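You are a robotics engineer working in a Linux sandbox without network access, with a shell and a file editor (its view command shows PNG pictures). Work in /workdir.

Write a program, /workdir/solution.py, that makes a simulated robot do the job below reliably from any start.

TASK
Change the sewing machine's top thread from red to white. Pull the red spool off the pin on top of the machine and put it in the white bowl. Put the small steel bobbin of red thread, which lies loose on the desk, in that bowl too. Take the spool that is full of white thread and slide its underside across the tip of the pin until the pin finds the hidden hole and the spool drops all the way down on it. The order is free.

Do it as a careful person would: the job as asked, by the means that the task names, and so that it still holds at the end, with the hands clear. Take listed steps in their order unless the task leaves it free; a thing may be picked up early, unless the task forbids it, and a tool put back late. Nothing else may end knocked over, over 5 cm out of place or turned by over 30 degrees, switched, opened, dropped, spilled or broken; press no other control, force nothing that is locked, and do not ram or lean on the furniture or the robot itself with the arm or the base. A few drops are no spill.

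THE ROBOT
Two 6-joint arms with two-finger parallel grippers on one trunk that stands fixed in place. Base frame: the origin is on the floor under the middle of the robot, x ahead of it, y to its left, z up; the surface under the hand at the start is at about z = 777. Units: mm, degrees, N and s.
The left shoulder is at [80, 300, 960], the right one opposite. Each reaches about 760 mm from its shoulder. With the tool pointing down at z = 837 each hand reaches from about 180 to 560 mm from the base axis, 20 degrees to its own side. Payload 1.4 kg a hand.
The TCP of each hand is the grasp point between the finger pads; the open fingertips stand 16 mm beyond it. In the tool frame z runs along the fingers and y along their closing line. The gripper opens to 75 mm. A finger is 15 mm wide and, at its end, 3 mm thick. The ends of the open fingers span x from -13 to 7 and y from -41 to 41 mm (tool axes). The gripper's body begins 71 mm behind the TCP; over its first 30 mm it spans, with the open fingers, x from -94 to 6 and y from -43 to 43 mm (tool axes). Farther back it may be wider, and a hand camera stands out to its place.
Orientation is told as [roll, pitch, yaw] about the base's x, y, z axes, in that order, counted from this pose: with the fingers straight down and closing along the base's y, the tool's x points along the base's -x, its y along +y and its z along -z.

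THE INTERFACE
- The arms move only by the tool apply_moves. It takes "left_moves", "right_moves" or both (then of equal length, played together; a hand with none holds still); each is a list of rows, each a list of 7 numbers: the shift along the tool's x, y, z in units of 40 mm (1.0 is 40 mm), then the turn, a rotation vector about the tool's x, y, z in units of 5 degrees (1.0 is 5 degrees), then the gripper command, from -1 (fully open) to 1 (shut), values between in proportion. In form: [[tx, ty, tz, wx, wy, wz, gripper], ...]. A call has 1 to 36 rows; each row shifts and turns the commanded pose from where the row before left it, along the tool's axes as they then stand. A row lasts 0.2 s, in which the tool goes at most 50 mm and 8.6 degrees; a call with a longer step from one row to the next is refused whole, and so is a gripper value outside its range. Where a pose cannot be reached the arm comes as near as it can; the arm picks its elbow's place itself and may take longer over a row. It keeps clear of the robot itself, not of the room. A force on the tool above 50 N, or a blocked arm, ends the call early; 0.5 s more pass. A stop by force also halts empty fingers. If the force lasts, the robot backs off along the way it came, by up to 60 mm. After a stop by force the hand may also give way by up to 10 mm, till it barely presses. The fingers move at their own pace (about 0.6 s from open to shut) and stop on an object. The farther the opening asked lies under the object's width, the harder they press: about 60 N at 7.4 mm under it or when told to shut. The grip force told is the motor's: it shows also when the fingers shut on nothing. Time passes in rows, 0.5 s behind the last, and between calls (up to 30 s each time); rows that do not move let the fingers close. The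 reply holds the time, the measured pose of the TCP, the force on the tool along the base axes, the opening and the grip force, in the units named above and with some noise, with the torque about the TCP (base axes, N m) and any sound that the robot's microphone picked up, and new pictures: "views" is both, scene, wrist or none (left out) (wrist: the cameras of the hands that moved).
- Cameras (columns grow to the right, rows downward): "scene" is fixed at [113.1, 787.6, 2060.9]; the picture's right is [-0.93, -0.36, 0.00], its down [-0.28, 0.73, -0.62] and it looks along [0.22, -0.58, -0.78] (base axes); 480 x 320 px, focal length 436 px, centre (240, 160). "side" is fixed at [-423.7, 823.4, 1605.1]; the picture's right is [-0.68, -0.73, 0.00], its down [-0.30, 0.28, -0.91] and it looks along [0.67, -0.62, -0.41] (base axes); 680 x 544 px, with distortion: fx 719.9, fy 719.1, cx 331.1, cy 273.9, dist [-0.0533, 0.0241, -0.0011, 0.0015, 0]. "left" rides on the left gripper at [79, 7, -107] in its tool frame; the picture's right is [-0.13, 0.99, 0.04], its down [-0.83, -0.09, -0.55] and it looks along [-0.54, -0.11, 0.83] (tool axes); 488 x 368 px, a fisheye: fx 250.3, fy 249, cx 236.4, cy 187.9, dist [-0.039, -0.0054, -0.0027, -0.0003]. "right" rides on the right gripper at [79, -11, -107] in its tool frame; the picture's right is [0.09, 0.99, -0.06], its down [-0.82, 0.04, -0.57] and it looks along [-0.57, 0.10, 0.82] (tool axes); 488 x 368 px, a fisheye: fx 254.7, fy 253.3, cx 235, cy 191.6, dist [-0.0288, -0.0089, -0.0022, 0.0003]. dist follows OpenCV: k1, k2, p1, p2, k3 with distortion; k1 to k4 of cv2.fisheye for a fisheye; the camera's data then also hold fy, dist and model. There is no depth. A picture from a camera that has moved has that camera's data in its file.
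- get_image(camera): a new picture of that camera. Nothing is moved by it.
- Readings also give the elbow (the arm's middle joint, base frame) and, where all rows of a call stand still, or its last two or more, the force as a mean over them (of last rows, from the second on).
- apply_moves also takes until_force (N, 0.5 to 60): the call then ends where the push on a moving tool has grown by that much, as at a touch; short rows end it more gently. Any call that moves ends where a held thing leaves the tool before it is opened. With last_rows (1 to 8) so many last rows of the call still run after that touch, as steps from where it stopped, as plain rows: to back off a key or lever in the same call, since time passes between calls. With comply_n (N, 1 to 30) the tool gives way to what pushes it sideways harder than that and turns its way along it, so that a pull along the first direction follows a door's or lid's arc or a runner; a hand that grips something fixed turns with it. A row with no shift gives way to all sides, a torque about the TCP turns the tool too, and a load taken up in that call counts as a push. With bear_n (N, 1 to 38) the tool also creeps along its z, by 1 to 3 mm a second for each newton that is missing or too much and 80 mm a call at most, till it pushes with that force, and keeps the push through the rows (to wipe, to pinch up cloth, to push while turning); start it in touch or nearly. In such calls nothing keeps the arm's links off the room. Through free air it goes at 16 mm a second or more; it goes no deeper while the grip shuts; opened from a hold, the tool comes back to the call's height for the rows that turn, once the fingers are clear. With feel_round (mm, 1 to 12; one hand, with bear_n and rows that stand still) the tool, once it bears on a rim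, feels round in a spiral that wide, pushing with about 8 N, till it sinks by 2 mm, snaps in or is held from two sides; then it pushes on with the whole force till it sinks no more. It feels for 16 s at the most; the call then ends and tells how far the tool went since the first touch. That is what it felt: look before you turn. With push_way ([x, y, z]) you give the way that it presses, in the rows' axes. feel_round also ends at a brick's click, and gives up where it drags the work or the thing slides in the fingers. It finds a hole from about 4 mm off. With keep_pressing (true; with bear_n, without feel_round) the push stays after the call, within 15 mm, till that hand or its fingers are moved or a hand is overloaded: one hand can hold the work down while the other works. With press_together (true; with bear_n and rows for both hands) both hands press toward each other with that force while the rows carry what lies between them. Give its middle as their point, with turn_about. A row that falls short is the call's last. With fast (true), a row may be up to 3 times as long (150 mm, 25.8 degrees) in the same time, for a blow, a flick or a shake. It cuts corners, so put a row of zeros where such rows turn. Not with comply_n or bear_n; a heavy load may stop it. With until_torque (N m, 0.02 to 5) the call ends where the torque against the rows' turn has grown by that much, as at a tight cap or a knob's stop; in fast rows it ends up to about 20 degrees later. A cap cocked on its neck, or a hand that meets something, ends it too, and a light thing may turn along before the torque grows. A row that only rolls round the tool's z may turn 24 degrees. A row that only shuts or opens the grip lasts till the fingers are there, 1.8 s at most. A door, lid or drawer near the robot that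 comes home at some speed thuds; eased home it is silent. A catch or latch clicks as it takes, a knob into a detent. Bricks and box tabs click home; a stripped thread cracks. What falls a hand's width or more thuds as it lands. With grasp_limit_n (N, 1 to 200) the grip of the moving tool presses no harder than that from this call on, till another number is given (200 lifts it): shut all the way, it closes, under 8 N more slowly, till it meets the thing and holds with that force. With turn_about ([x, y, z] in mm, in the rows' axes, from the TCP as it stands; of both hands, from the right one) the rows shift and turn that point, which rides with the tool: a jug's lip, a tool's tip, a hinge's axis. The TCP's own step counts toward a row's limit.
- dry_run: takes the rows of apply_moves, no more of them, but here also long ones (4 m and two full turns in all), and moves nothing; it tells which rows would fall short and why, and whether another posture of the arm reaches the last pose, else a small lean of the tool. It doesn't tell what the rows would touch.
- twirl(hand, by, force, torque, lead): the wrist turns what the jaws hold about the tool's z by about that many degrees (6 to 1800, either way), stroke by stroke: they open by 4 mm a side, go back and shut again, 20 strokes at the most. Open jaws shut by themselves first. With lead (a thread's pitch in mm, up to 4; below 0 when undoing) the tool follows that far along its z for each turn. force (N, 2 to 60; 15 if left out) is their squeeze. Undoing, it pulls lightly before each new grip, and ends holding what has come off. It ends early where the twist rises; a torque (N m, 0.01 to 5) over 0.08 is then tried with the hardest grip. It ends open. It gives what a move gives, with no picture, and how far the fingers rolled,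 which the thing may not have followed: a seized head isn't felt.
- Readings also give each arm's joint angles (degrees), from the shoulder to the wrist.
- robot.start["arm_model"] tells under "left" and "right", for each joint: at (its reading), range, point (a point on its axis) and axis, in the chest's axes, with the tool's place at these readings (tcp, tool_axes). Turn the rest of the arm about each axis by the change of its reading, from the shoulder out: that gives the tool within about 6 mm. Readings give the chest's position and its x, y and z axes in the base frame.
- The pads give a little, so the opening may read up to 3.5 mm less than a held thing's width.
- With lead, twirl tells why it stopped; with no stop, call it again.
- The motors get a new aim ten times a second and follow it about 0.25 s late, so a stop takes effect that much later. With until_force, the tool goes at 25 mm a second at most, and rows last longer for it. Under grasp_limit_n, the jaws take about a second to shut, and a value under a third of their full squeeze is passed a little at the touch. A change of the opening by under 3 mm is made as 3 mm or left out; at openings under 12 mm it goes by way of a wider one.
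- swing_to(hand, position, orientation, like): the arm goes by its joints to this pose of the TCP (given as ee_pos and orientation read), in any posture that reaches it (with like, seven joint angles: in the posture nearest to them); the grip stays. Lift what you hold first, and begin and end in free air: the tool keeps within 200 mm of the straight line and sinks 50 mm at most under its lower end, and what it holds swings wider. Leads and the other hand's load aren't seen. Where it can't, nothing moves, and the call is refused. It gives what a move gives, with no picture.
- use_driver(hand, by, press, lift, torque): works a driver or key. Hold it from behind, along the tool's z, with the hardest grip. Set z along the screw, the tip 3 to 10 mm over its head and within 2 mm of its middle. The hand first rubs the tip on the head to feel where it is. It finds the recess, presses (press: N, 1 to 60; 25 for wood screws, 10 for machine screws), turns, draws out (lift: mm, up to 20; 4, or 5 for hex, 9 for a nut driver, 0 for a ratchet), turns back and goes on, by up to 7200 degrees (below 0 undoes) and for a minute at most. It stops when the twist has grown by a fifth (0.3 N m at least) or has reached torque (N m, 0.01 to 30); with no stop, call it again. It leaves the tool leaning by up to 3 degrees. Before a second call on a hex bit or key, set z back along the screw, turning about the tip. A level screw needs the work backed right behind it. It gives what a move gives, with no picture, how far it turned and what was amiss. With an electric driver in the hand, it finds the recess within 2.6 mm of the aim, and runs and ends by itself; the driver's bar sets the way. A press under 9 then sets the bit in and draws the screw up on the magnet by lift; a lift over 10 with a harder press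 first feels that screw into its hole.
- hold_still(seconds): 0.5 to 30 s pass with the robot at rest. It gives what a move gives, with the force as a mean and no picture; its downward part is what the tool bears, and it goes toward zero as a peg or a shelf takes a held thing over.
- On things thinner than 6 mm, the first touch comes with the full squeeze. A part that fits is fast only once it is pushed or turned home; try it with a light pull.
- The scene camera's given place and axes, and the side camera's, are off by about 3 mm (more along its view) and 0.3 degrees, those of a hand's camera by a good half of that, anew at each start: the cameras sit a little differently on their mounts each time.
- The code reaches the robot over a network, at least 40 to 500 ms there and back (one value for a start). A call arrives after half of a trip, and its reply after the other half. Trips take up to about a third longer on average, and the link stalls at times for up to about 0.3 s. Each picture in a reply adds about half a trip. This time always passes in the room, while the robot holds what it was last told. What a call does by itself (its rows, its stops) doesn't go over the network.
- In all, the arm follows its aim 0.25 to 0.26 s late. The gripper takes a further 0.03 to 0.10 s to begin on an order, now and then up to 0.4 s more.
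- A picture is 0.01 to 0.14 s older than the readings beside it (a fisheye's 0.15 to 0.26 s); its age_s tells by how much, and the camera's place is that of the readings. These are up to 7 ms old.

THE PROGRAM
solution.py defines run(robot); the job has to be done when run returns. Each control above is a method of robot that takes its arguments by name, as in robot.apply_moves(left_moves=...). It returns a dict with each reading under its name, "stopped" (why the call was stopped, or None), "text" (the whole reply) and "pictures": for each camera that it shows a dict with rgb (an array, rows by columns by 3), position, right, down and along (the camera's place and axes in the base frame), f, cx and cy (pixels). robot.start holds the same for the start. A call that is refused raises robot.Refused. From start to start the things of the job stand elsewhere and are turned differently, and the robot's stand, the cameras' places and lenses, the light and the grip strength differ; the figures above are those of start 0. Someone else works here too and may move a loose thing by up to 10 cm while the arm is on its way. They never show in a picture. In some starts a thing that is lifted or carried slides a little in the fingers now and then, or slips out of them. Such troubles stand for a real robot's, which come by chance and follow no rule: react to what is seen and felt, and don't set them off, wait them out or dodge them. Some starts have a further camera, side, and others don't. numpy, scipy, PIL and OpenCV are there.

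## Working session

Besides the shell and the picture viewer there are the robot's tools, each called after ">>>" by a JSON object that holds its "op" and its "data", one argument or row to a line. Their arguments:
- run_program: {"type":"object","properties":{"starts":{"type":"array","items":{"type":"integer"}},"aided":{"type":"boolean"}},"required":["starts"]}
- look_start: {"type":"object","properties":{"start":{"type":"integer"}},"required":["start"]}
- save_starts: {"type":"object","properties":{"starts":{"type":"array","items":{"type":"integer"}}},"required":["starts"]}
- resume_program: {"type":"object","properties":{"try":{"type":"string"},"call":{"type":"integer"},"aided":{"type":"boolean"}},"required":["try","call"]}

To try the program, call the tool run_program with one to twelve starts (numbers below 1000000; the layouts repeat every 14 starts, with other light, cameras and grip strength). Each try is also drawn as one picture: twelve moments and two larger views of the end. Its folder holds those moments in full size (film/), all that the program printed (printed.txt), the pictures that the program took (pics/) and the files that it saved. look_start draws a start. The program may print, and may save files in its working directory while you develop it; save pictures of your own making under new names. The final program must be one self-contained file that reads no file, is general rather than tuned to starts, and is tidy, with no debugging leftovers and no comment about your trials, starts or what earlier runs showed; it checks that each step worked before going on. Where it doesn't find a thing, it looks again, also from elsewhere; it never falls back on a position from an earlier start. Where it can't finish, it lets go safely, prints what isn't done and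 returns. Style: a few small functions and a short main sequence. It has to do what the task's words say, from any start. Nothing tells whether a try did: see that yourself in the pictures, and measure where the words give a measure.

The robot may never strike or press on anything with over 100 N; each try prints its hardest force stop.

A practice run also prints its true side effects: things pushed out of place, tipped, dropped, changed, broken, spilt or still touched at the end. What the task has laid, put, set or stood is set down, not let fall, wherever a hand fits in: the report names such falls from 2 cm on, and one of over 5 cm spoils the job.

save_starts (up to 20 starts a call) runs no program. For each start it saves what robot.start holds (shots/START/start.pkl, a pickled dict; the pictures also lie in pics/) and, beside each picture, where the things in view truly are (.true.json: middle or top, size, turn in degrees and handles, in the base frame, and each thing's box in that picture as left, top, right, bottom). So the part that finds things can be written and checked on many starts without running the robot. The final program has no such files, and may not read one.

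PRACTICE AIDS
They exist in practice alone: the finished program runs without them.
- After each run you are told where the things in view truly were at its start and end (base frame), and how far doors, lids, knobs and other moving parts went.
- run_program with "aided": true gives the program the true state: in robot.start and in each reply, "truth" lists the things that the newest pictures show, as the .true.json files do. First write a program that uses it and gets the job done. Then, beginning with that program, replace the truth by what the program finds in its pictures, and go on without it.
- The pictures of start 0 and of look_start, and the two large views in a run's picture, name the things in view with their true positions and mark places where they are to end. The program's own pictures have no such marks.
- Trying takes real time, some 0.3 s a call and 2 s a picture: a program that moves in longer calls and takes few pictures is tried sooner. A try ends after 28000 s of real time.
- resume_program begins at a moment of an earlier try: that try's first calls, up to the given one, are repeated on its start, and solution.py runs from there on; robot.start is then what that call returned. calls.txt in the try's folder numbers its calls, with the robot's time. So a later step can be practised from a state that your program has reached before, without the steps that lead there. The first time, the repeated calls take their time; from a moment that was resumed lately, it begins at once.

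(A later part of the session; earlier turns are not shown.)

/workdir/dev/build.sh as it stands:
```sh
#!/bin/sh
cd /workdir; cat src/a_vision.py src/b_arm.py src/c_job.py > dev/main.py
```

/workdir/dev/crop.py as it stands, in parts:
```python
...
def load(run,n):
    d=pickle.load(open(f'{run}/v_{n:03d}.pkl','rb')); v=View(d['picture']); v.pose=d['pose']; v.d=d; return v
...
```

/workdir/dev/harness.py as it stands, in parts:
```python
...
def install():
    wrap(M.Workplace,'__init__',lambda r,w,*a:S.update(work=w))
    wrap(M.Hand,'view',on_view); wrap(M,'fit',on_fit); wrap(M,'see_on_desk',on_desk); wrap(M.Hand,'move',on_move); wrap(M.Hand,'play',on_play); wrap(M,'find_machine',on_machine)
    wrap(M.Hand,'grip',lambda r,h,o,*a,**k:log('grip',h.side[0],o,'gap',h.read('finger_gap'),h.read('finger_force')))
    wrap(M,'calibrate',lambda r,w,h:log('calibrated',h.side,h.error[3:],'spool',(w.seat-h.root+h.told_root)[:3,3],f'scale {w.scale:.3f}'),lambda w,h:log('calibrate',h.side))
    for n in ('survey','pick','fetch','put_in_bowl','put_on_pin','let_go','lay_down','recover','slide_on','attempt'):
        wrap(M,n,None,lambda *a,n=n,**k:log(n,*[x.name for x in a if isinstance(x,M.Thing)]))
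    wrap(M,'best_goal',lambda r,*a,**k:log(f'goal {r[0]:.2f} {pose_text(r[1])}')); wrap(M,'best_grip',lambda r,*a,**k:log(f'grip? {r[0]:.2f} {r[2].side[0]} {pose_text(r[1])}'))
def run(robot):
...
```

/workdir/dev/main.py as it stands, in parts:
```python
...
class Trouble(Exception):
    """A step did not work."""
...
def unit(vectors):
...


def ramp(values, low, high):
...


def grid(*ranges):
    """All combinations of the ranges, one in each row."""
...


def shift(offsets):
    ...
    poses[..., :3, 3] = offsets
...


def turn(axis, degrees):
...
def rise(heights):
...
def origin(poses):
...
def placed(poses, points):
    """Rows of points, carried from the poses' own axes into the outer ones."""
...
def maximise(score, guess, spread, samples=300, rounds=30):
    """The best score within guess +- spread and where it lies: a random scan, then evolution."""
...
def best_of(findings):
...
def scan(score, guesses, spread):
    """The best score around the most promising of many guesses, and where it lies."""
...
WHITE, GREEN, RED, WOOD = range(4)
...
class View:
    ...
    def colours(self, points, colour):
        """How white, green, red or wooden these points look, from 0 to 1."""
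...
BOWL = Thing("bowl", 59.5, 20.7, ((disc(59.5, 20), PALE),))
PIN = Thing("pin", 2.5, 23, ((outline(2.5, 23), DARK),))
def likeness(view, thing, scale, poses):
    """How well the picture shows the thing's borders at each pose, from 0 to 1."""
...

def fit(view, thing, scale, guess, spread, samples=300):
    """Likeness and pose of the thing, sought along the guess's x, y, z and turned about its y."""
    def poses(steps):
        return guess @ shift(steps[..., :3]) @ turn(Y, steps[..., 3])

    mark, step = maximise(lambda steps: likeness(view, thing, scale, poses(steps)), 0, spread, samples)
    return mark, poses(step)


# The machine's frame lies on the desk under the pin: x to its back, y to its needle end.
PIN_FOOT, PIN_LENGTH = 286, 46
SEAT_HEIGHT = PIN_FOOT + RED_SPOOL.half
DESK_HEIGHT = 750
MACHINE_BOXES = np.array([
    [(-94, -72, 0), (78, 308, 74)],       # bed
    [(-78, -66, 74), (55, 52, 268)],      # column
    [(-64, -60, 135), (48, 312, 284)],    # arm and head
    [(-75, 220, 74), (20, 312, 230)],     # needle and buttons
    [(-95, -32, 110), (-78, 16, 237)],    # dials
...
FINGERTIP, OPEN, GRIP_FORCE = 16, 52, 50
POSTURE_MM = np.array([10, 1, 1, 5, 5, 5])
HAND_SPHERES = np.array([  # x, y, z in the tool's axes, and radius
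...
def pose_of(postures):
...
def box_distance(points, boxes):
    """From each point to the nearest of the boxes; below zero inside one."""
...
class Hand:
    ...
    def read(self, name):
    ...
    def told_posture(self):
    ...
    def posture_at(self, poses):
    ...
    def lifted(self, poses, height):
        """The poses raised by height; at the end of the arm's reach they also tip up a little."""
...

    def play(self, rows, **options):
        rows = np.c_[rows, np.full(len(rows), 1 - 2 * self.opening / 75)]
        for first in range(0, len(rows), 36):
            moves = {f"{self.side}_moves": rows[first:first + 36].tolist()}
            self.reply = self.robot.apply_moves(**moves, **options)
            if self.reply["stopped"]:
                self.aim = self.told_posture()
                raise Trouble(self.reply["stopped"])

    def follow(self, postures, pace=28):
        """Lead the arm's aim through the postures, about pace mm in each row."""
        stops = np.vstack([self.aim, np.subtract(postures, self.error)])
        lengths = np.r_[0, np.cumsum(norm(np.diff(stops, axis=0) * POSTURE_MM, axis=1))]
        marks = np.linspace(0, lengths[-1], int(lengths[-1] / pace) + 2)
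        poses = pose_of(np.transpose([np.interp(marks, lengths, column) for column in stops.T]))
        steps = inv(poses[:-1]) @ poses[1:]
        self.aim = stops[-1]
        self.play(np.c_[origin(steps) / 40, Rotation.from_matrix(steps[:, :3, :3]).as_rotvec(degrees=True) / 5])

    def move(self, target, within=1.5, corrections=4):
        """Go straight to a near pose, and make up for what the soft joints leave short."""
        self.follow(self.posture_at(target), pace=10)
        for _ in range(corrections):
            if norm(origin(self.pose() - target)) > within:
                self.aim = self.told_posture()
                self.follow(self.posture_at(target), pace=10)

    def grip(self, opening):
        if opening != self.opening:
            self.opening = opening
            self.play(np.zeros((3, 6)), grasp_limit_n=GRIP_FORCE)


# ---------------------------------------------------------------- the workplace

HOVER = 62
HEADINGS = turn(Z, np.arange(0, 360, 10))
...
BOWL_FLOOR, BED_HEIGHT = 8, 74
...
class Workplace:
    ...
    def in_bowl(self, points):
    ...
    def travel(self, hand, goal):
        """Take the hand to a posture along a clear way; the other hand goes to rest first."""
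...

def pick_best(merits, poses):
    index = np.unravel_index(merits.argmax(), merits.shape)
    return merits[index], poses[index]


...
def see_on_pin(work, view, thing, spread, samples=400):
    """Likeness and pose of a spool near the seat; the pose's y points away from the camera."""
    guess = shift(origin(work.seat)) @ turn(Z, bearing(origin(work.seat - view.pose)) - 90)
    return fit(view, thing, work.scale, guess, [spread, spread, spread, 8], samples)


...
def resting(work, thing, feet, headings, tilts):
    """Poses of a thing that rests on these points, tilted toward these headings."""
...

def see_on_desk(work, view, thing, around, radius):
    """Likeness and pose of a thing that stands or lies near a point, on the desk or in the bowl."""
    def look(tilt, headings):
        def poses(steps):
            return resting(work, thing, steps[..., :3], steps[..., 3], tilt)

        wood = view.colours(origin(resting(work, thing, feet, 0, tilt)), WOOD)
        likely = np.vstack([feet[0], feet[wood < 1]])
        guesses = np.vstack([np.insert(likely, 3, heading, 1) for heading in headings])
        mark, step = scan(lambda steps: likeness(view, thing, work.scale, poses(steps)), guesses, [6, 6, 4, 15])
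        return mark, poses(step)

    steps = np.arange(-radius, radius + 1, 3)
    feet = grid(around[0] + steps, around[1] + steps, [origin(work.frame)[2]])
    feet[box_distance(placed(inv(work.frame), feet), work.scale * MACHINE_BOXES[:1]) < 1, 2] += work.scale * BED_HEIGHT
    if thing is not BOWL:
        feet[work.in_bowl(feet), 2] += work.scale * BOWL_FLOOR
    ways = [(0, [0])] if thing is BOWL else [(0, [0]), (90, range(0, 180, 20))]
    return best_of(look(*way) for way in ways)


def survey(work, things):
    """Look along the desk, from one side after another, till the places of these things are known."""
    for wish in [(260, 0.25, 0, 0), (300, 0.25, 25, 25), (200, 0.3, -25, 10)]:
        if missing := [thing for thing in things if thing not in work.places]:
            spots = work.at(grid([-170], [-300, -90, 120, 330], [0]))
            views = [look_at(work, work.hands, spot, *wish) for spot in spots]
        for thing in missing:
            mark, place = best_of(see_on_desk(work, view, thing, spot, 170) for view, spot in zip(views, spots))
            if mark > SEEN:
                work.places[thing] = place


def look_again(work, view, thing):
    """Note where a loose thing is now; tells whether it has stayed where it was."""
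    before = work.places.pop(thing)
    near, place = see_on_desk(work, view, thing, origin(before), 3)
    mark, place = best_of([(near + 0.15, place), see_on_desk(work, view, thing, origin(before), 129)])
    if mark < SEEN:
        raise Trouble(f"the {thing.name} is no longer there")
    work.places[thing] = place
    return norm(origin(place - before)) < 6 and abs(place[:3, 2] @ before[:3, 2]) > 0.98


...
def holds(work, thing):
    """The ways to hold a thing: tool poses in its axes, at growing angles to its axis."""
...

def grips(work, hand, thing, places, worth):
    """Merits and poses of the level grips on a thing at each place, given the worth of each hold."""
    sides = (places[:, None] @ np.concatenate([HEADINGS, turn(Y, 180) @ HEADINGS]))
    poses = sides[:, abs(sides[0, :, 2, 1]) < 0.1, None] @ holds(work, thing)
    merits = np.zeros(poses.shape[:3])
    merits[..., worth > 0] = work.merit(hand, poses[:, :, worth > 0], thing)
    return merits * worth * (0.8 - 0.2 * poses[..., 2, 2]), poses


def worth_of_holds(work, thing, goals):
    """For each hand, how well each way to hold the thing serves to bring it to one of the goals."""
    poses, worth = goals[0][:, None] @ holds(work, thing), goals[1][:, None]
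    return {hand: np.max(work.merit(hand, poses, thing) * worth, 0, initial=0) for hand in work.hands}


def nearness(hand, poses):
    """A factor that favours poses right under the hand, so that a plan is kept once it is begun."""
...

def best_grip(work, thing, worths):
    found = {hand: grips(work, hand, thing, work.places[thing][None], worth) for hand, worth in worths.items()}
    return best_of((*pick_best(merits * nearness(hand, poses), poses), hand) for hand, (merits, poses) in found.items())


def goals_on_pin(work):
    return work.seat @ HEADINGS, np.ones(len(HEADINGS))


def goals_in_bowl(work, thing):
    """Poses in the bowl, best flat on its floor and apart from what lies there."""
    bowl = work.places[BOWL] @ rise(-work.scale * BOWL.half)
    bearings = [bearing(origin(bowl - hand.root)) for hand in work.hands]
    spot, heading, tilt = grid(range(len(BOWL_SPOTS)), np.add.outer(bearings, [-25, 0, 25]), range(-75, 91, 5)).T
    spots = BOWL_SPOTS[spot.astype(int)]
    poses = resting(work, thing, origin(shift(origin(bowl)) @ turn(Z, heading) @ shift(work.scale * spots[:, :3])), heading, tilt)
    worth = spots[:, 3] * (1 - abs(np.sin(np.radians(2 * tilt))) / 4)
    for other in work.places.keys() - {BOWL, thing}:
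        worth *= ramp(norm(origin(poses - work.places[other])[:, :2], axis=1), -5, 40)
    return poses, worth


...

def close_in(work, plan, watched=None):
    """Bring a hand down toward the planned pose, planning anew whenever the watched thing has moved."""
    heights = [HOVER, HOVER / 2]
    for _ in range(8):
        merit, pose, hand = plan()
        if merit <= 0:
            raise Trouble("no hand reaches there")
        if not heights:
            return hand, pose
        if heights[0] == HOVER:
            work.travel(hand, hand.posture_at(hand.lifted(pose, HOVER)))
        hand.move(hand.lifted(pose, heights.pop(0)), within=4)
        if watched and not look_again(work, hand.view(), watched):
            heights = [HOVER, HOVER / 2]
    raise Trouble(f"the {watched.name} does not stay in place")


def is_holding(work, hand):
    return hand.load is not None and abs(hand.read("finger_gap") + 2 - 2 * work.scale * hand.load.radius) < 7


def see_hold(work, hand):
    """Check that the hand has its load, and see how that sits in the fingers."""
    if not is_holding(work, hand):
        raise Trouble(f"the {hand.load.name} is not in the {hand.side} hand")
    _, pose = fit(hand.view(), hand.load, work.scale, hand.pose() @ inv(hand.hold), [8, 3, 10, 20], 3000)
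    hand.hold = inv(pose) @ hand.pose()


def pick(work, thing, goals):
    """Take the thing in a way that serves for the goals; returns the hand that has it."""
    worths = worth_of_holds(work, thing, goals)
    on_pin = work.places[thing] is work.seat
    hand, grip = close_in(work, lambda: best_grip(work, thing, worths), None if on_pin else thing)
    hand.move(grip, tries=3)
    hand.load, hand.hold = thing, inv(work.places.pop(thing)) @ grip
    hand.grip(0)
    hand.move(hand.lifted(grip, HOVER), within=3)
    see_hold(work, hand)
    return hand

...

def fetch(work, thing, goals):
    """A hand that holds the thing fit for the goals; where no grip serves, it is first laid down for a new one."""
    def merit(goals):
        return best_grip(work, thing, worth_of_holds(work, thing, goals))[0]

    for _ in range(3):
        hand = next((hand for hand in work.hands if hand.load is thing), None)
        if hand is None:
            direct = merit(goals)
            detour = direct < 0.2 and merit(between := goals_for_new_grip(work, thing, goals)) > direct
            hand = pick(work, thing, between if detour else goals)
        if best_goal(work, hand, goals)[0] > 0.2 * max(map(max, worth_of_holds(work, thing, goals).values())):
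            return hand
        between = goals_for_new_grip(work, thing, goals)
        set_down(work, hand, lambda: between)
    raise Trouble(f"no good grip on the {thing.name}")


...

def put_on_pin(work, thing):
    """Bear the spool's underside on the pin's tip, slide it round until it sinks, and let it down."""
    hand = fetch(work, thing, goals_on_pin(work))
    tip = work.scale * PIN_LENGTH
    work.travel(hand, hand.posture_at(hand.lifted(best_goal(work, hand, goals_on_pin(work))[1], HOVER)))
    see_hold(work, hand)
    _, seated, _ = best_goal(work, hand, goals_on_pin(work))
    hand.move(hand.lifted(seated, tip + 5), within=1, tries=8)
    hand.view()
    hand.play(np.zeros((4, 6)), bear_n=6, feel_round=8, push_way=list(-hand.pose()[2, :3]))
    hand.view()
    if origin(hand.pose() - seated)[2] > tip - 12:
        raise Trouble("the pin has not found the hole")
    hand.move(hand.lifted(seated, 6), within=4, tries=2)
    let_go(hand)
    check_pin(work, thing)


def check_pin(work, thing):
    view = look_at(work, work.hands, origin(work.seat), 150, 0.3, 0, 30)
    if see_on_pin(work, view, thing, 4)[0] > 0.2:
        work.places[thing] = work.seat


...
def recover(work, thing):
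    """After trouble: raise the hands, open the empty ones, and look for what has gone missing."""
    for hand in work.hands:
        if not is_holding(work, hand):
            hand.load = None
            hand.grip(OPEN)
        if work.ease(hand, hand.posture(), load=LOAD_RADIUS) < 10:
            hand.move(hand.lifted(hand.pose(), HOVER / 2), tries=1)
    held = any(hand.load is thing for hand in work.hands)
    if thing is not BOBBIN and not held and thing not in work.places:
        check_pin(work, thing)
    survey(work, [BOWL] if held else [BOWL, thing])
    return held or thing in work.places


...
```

View /workdir/dev/s.png

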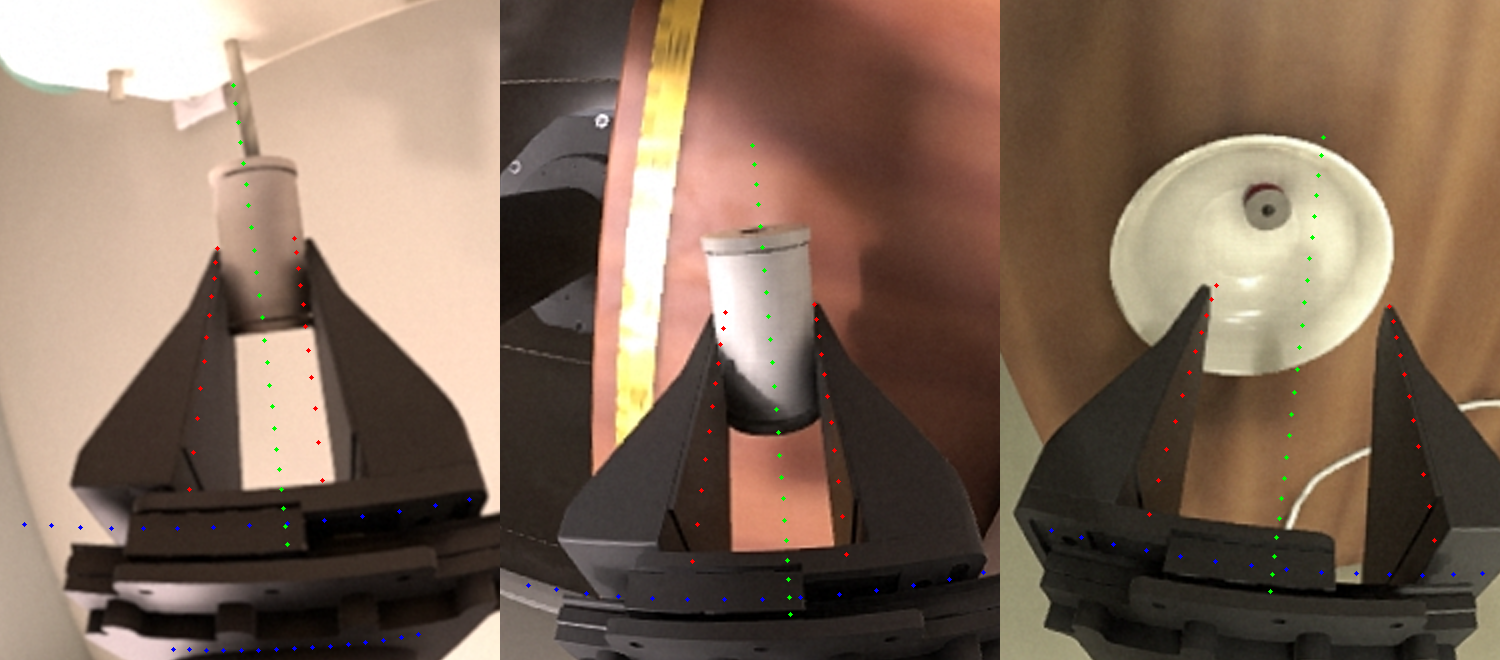

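```bash
cd /workdir && python3 - <<'E'
import re
a=open('src/a_vision.py').read()
old=a[a.index('def fit(view'):a.index("# The machine's frame lies")]
new='''def fit(view, thing, scale, guess, spread, samples=300):
    """Likeness and pose of the thing, sought along the guess's x, y, z and turned about its x and y."""
    def poses(steps):
        return guess @ shift(steps[..., :3]) @ turn(X, steps[..., 3]) @ turn(Y, steps[..., 4])

    def score(steps):
        return likeness(view, thing, scale, poses(steps)) - 0.02 * np.sum((steps / np.maximum(spread, 1)) ** 2, 1)

    mark, step = maximise(score, 0, spread, samples)
    return mark, poses(step)


'''
a=a.replace(old,new)
open('src/a_vision.py','w').write(a)

b=open('src/b_arm.py').read()
old=b[b.index('    def play(self'):]
new='''    def play(self, rows, **options):
        """Play rows of shifts and turns; tells why the arm stopped early, if it did."""
        rows = np.c_[rows, np.full(len(rows), 1 - 2 * self.opening / 75)]
        for first in range(0, len(rows), 36):
            moves = {f"{self.side}_moves": rows[first:first + 36].tolist()}
            self.reply = self.robot.apply_moves(**moves, **options)
            if self.reply["stopped"]:
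                self.aim = self.told_posture()
                return self.reply["stopped"]

    def follow(self, postures, pace=28):
        """Lead the arm's aim through the postures, about pace mm in each row."""
        stops = np.vstack([self.aim, np.subtract(postures, self.error)])
        lengths = np.r_[0, np.cumsum(norm(np.diff(stops, axis=0) * POSTURE_MM, axis=1))]
        marks = np.linspace(0, lengths[-1], int(lengths[-1] / pace) + 2)
        poses = pose_of(np.transpose([np.interp(marks, lengths, column) for column in stops.T]))
        steps = inv(poses[:-1]) @ poses[1:]
        turns = Rotation.from_matrix(steps[:, :3, :3]).as_rotvec(degrees=True)
        self.aim = stops[-1]
        if stopped := self.play(np.c_[origin(steps) / 40, turns / 5]):
            raise Trouble(stopped)

    def move(self, target, within=1.5, corrections=3):
        """Go straight to a near pose, and make up for what the soft joints leave short."""
        self.follow(self.posture_at(target), pace=10)
        for _ in range(corrections):
            if norm(origin(self.pose() - target)) > within:
                self.aim = self.told_posture()
                self.follow(self.posture_at(target), pace=10)

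    def grip(self, opening):
        if opening != self.opening:
            self.opening = opening
            self.play(STILL, grasp_limit_n=GRIP_FORCE)
'''
b=b.replace(old,new).replace("POSTURE_MM = np","STILL = np.zeros((3, 6))\nPOSTURE_MM = np")
open('src/b_arm.py','w').write(b)

c=open('src/c_job.py').read()
c=c.replace('''def pick_best(merits, poses):
    index = np.unravel_index(merits.argmax(), merits.shape)
    return merits[index], poses[index]
''','''def pick_best(merits, *stacks):
    """The highest merit, and the pose that belongs to it from each stack."""
    index = np.unravel_index(merits.argmax(), merits.shape)
    return merits[index], *(np.broadcast_to(poses, merits.shape + (4, 4))[index] for poses in stacks)
''')
c=c.replace("[spread, spread, spread, 8], samples)","[spread, spread, spread, 0, 8], samples)")
old=c[c.index('def see_on_desk'):c.index('def survey')]
new='''def see_on_desk(work, view, thing, around, radius, trust=0):
    """Mark and pose of a thing that stands or lies near a point; right at the point it gets trust on top."""
    def look(tilt, headings):
        def poses(steps):
            return resting(work, thing, steps[..., :3], steps[..., 3], tilt)

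        def score(steps):
            expected = ramp(-norm((steps[:, :3] - around)[:, :2], axis=1), -45, -20)
            return likeness(view, thing, work.scale, poses(steps)) + trust * expected

        wood = view.colours(origin(resting(work, thing, feet, 0, tilt)), WOOD)
        likely = np.vstack([feet[0], feet[wood < 1]])
        mark, step = scan(score, np.vstack([np.insert(likely, 3, heading, 1) for heading in headings]), [6, 6, 4, 15])
        return mark, poses(step)

    steps = np.arange(-radius, radius + 1, 3)
    feet = grid(around[0] + steps, around[1] + steps, [origin(work.frame)[2]])
    feet[box_distance(placed(inv(work.frame), feet), work.scale * MACHINE_BOXES[:1]) < 1, 2] += work.scale * BED_HEIGHT
    if thing is not BOWL:
        feet[work.in_bowl(feet), 2] += work.scale * BOWL_FLOOR
    ways = [(0, [0])] if thing is BOWL else [(0, [0]), (90, range(0, 180, 20))]
    return best_of(look(*way) for way in ways)


'''
c=c.replace(old,new)
c=c.replace('''    near, place = see_on_desk(work, view, thing, origin(before), 3)
    mark, place = best_of([(near + 0.15, place), see_on_desk(work, view, thing, origin(before), 129)])
''','''    mark, place = see_on_desk(work, view, thing, origin(before), 129, trust=0.15)
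''')
old=c[c.index('def grips(work'):c.index('def worth_of_holds')]
new='''def grips(work, hand, thing, places, worth):
    """Merits of the level grips on a thing by place, side and hold, and the thing's pose for each side."""
    sides = places[:, None] @ np.concatenate([HEADINGS, turn(Y, 180) @ HEADINGS])
    sides = sides[:, abs(sides[0, :, 2, 1]) < 0.1, None]
    poses = sides @ holds(work, thing)
    merits = np.zeros(poses.shape[:3])
    merits[..., worth > 0] = work.merit(hand, poses[:, :, worth > 0], thing)
    return merits * worth * (0.8 - 0.2 * poses[..., 2, 2]), sides


'''
c=c.replace(old,new)
old=c[c.index('def best_grip'):c.index('def goals_in_bowl')]
new='''def best_grip(work, thing, worths):
    """The best plan to take a thing: its merit, the thing's pose, the hold and the hand."""
    def plan(hand):
        merits, sides = grips(work, hand, thing, work.places[thing][None], worths[hand])
        return *pick_best(merits * nearness(hand, sides @ holds(work, thing)), sides, holds(work, thing)), hand

    return best_of(map(plan, worths))


def best_goal(work, hand, goals):
    """The best plan to bring the hand's load to one of the goals, in the same form."""
    places, worth = goals
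    merits = work.merit(hand, places @ hand.hold) * worth * nearness(hand, places @ hand.hold)
    return *pick_best(merits, places), hand.hold, hand


def goals_on_pin(seat):
    return seat @ HEADINGS, np.ones(len(HEADINGS))


'''
c=c.replace(old,new)
old=c[c.index('def close_in'):c.index('def fetch')]
new='''def close_in(work, plan, watched=None):
    """Bring a hand down toward the planned place, planning anew whenever the watched thing has moved."""
    heights = [HOVER, HOVER / 2]
    for _ in range(8):
        merit, place, hold, hand = plan()
        if merit <= 0:
            raise Trouble("no hand reaches there")
        if not heights:
            return place, hold, hand
        if heights[0] == HOVER:
            work.travel(hand, hand.posture_at(hand.lifted(place @ hold, HOVER)))
        hand.move(hand.lifted(place @ hold, heights.pop(0)), within=4)
        if watched and not look_again(work, hand.view(), watched):
            heights = [HOVER, HOVER / 2]
    raise Trouble(f"the {watched.name} does not stay in place")


def is_holding(work, hand):
    return hand.load is not None and abs(hand.read("finger_gap") + 2 - 2 * work.scale * hand.load.radius) < 7


def see_hold(work, hand, view):
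    """Check that the hand has its load, and see how that sits in the fingers."""
    if not is_holding(work, hand):
        raise Trouble(f"the {hand.load.name} is not in the {hand.side} hand")
    _, pose = fit(view, hand.load, work.scale, hand.pose() @ inv(hand.hold), [8, 4, hand.load.half * 0.8, 4, 15], 3000)
    hand.hold = inv(pose) @ hand.pose()


def pick(work, thing, goals):
    """Take the thing in a way that serves for the goals; returns the hand that has it."""
    worths = worth_of_holds(work, thing, goals)
    on_pin = work.places[thing] is work.seat
    place, hold, hand = close_in(work, lambda: best_grip(work, thing, worths), None if on_pin else thing)
    hand.move(place @ hold, corrections=2)
    del work.places[thing]
    hand.load, hand.hold = thing, hold
    hand.grip(0)
    hand.move(hand.lifted(place @ hold, HOVER), within=3)
    see_hold(work, hand, hand.view())
    return hand


def let_go(hand):
    hand.grip(hand.read("finger_gap") + 16)
    hand.load = None
    hand.move(hand.lifted(hand.pose(), HOVER), within=6)
    hand.grip(OPEN)


def set_down(work, hand, find_goals, watched=None):
    """Set the hand's load down at the best of the goals, and see where it has come to rest."""
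    thing = hand.load
    place, hold, _ = close_in(work, lambda: best_goal(work, hand, find_goals()), watched)
    hand.move(place @ hold, within=2.5, corrections=1)
    work.places[thing] = place
    let_go(hand)
    view = hand.view()
    for seen in filter(None, (watched, thing)):
        look_again(work, view, seen)


'''
c=c.replace(old,new)
old=c[c.index('def put_on_pin'):c.index('def check_pin')]
new='''def aim_at_pin(work, hand):
    """The hand's pose that would seat its spool, from a look at both the spool and the pin."""
    view = hand.view()
    see_hold(work, hand, view)
    pin = see_on_pin(work, view, PIN, 6, 2000)[1]
    _, place, hold, _ = best_goal(work, hand, goals_on_pin(pin @ rise(work.scale * (hand.load.half - PIN.half))))
    return place @ hold


def put_on_pin(work, thing):
    """Bear the spool's underside on the pin's tip, slide it round until it sinks, and let it down."""
    hand, tip = fetch(work, thing, goals_on_pin(work.seat)), work.scale * PIN_LENGTH
    _, place, hold, _ = best_goal(work, hand, goals_on_pin(work.seat))
    work.travel(hand, hand.posture_at(hand.lifted(place @ hold, HOVER + 10)))
    hand.move(hand.lifted(place @ hold, HOVER), within=4)
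    for ahead in (0, -5, 5):
        seated = aim_at_pin(work, hand)
        aside = shift(ahead * unit(origin(seated - hand.pose() @ hand.mount) * (1, 1, 0)))
        hand.move(hand.lifted(aside @ seated, tip + 5), within=1, corrections=7)
        hand.view()
        hand.play(STILL, bear_n=6, feel_round=8, push_way=list(-hand.pose()[2, :3]))
        hand.view()
        hand.aim = hand.told_posture()
        *miss, height = origin(hand.pose() - seated)
        if height < tip - 10 and norm(miss) < 10:
            hand.move(rise(4 - height) @ hand.pose(), within=5, corrections=1)
            let_go(hand)
            return check_pin(work, thing)
        hand.move(rise(HOVER - height) @ hand.pose(), within=4, corrections=5)
    raise Trouble("the pin has not found the hole")


'''
c=c.replace(old,new)
c=c.replace("HOVER / 2), tries=1)","HOVER / 2), corrections=0)")
open('src/c_job.py','w').write(c)
E
sh dev/build.sh; sed -i "s/{r\[2\].side\[0\]} {pose_text(r\[1\])}/{r[3].side[0]} {pose_text(r[1]@r[2])}/; s/log(f'goal {r\[0\]:.2f} {pose_text(r\[1\])}')/log(f'goal {r[0]:.2f} {pose_text(r[1]@r[2])}')/" dev/harness.py; python3 -m pyflakes dev/main.py; cat dev/t_plan.py | head -40
```

```text
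import sys,pickle,time; sys.path.insert(0,'/workdir/dev')
from main import *
from col import site
from summ import truth
np.set_printoptions(precision=0,suppress=True,linewidth=220)
class R: pass
def setup(s):
    r=R(); r.start=pickle.load(open(f'/workdir/shots/{s}/start.pkl','rb')); w=Workplace(r); o,yaw,sc=site(s); T=truth(s)
    w.scale=sc; w.seat=shift(o)@turn(Z,yaw)@rise(SEAT_HEIGHT*sc)
    for t,n in ((BOWL,'button bowl'),(BOBBIN,'red bobbin'),(WHITE_SPOOL,'white thread spool')): w.places[t]=shift(np.array(T[n]['centre'],float))
    w.places[RED_SPOOL]=w.seat
    return w
_bg=best_grip
def best_grip(w,t,g): return _bg(w,t,worth_of_holds(w,t,g))
def one(s):
    w=setup(s); out=f'{s}:'; t0=time.time()
    def d(b): return f' {b[0]:.2f}{b[2].side[0]} p{np.degrees(np.arccos(-b[1][2,2])):.0f}'
    for t in (BOBBIN,RED_SPOOL): out+=' '+t.name[:3]+d(best_grip(w,t,goals_in_bowl(w,t)))
    del w.places[RED_SPOOL],w.places[BOBBIN]
    g=goals_on_pin(w); out+=' | white'+d(best_grip(w,WHITE_SPOOL,g))
    g2=goals_for_new_grip(w,WHITE_SPOOL,g); out+=(f' relay {g2[1].max():.2f}'+d(best_grip(w,WHITE_SPOOL,g2))) if len(g2[1]) else ' NO RELAY'
    for h in w.hands:
        k=worth_of_holds(w,WHITE_SPOOL,g)[h]; a=np.flatnonzero(k>0)*5
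        if len(a): out+=f' | pin {h.side[0]} {a[0]}-{a[-1]} best {k.argmax()*5} {k.max():.2f}'
    return out+f' {time.time()-t0:.0f}s'
if __name__=='__main__':
    from multiprocessing import Pool
    print('\n'.join(Pool(2).map(one,range(14))))
python3.13: No module named pyflakes
```

```bash
cd /workdir && sed -i 's/hand.move(rise(4 - height) @ hand.pose(), within=5, corrections=1)/hand.move(rise(8 - height) @ hand.pose(), within=4, corrections=5)/' src/c_job.py && sh dev/build.sh && python3 -c "import sys; sys.path.insert(0,'dev'); import main" && nproc
```

```text
2
```

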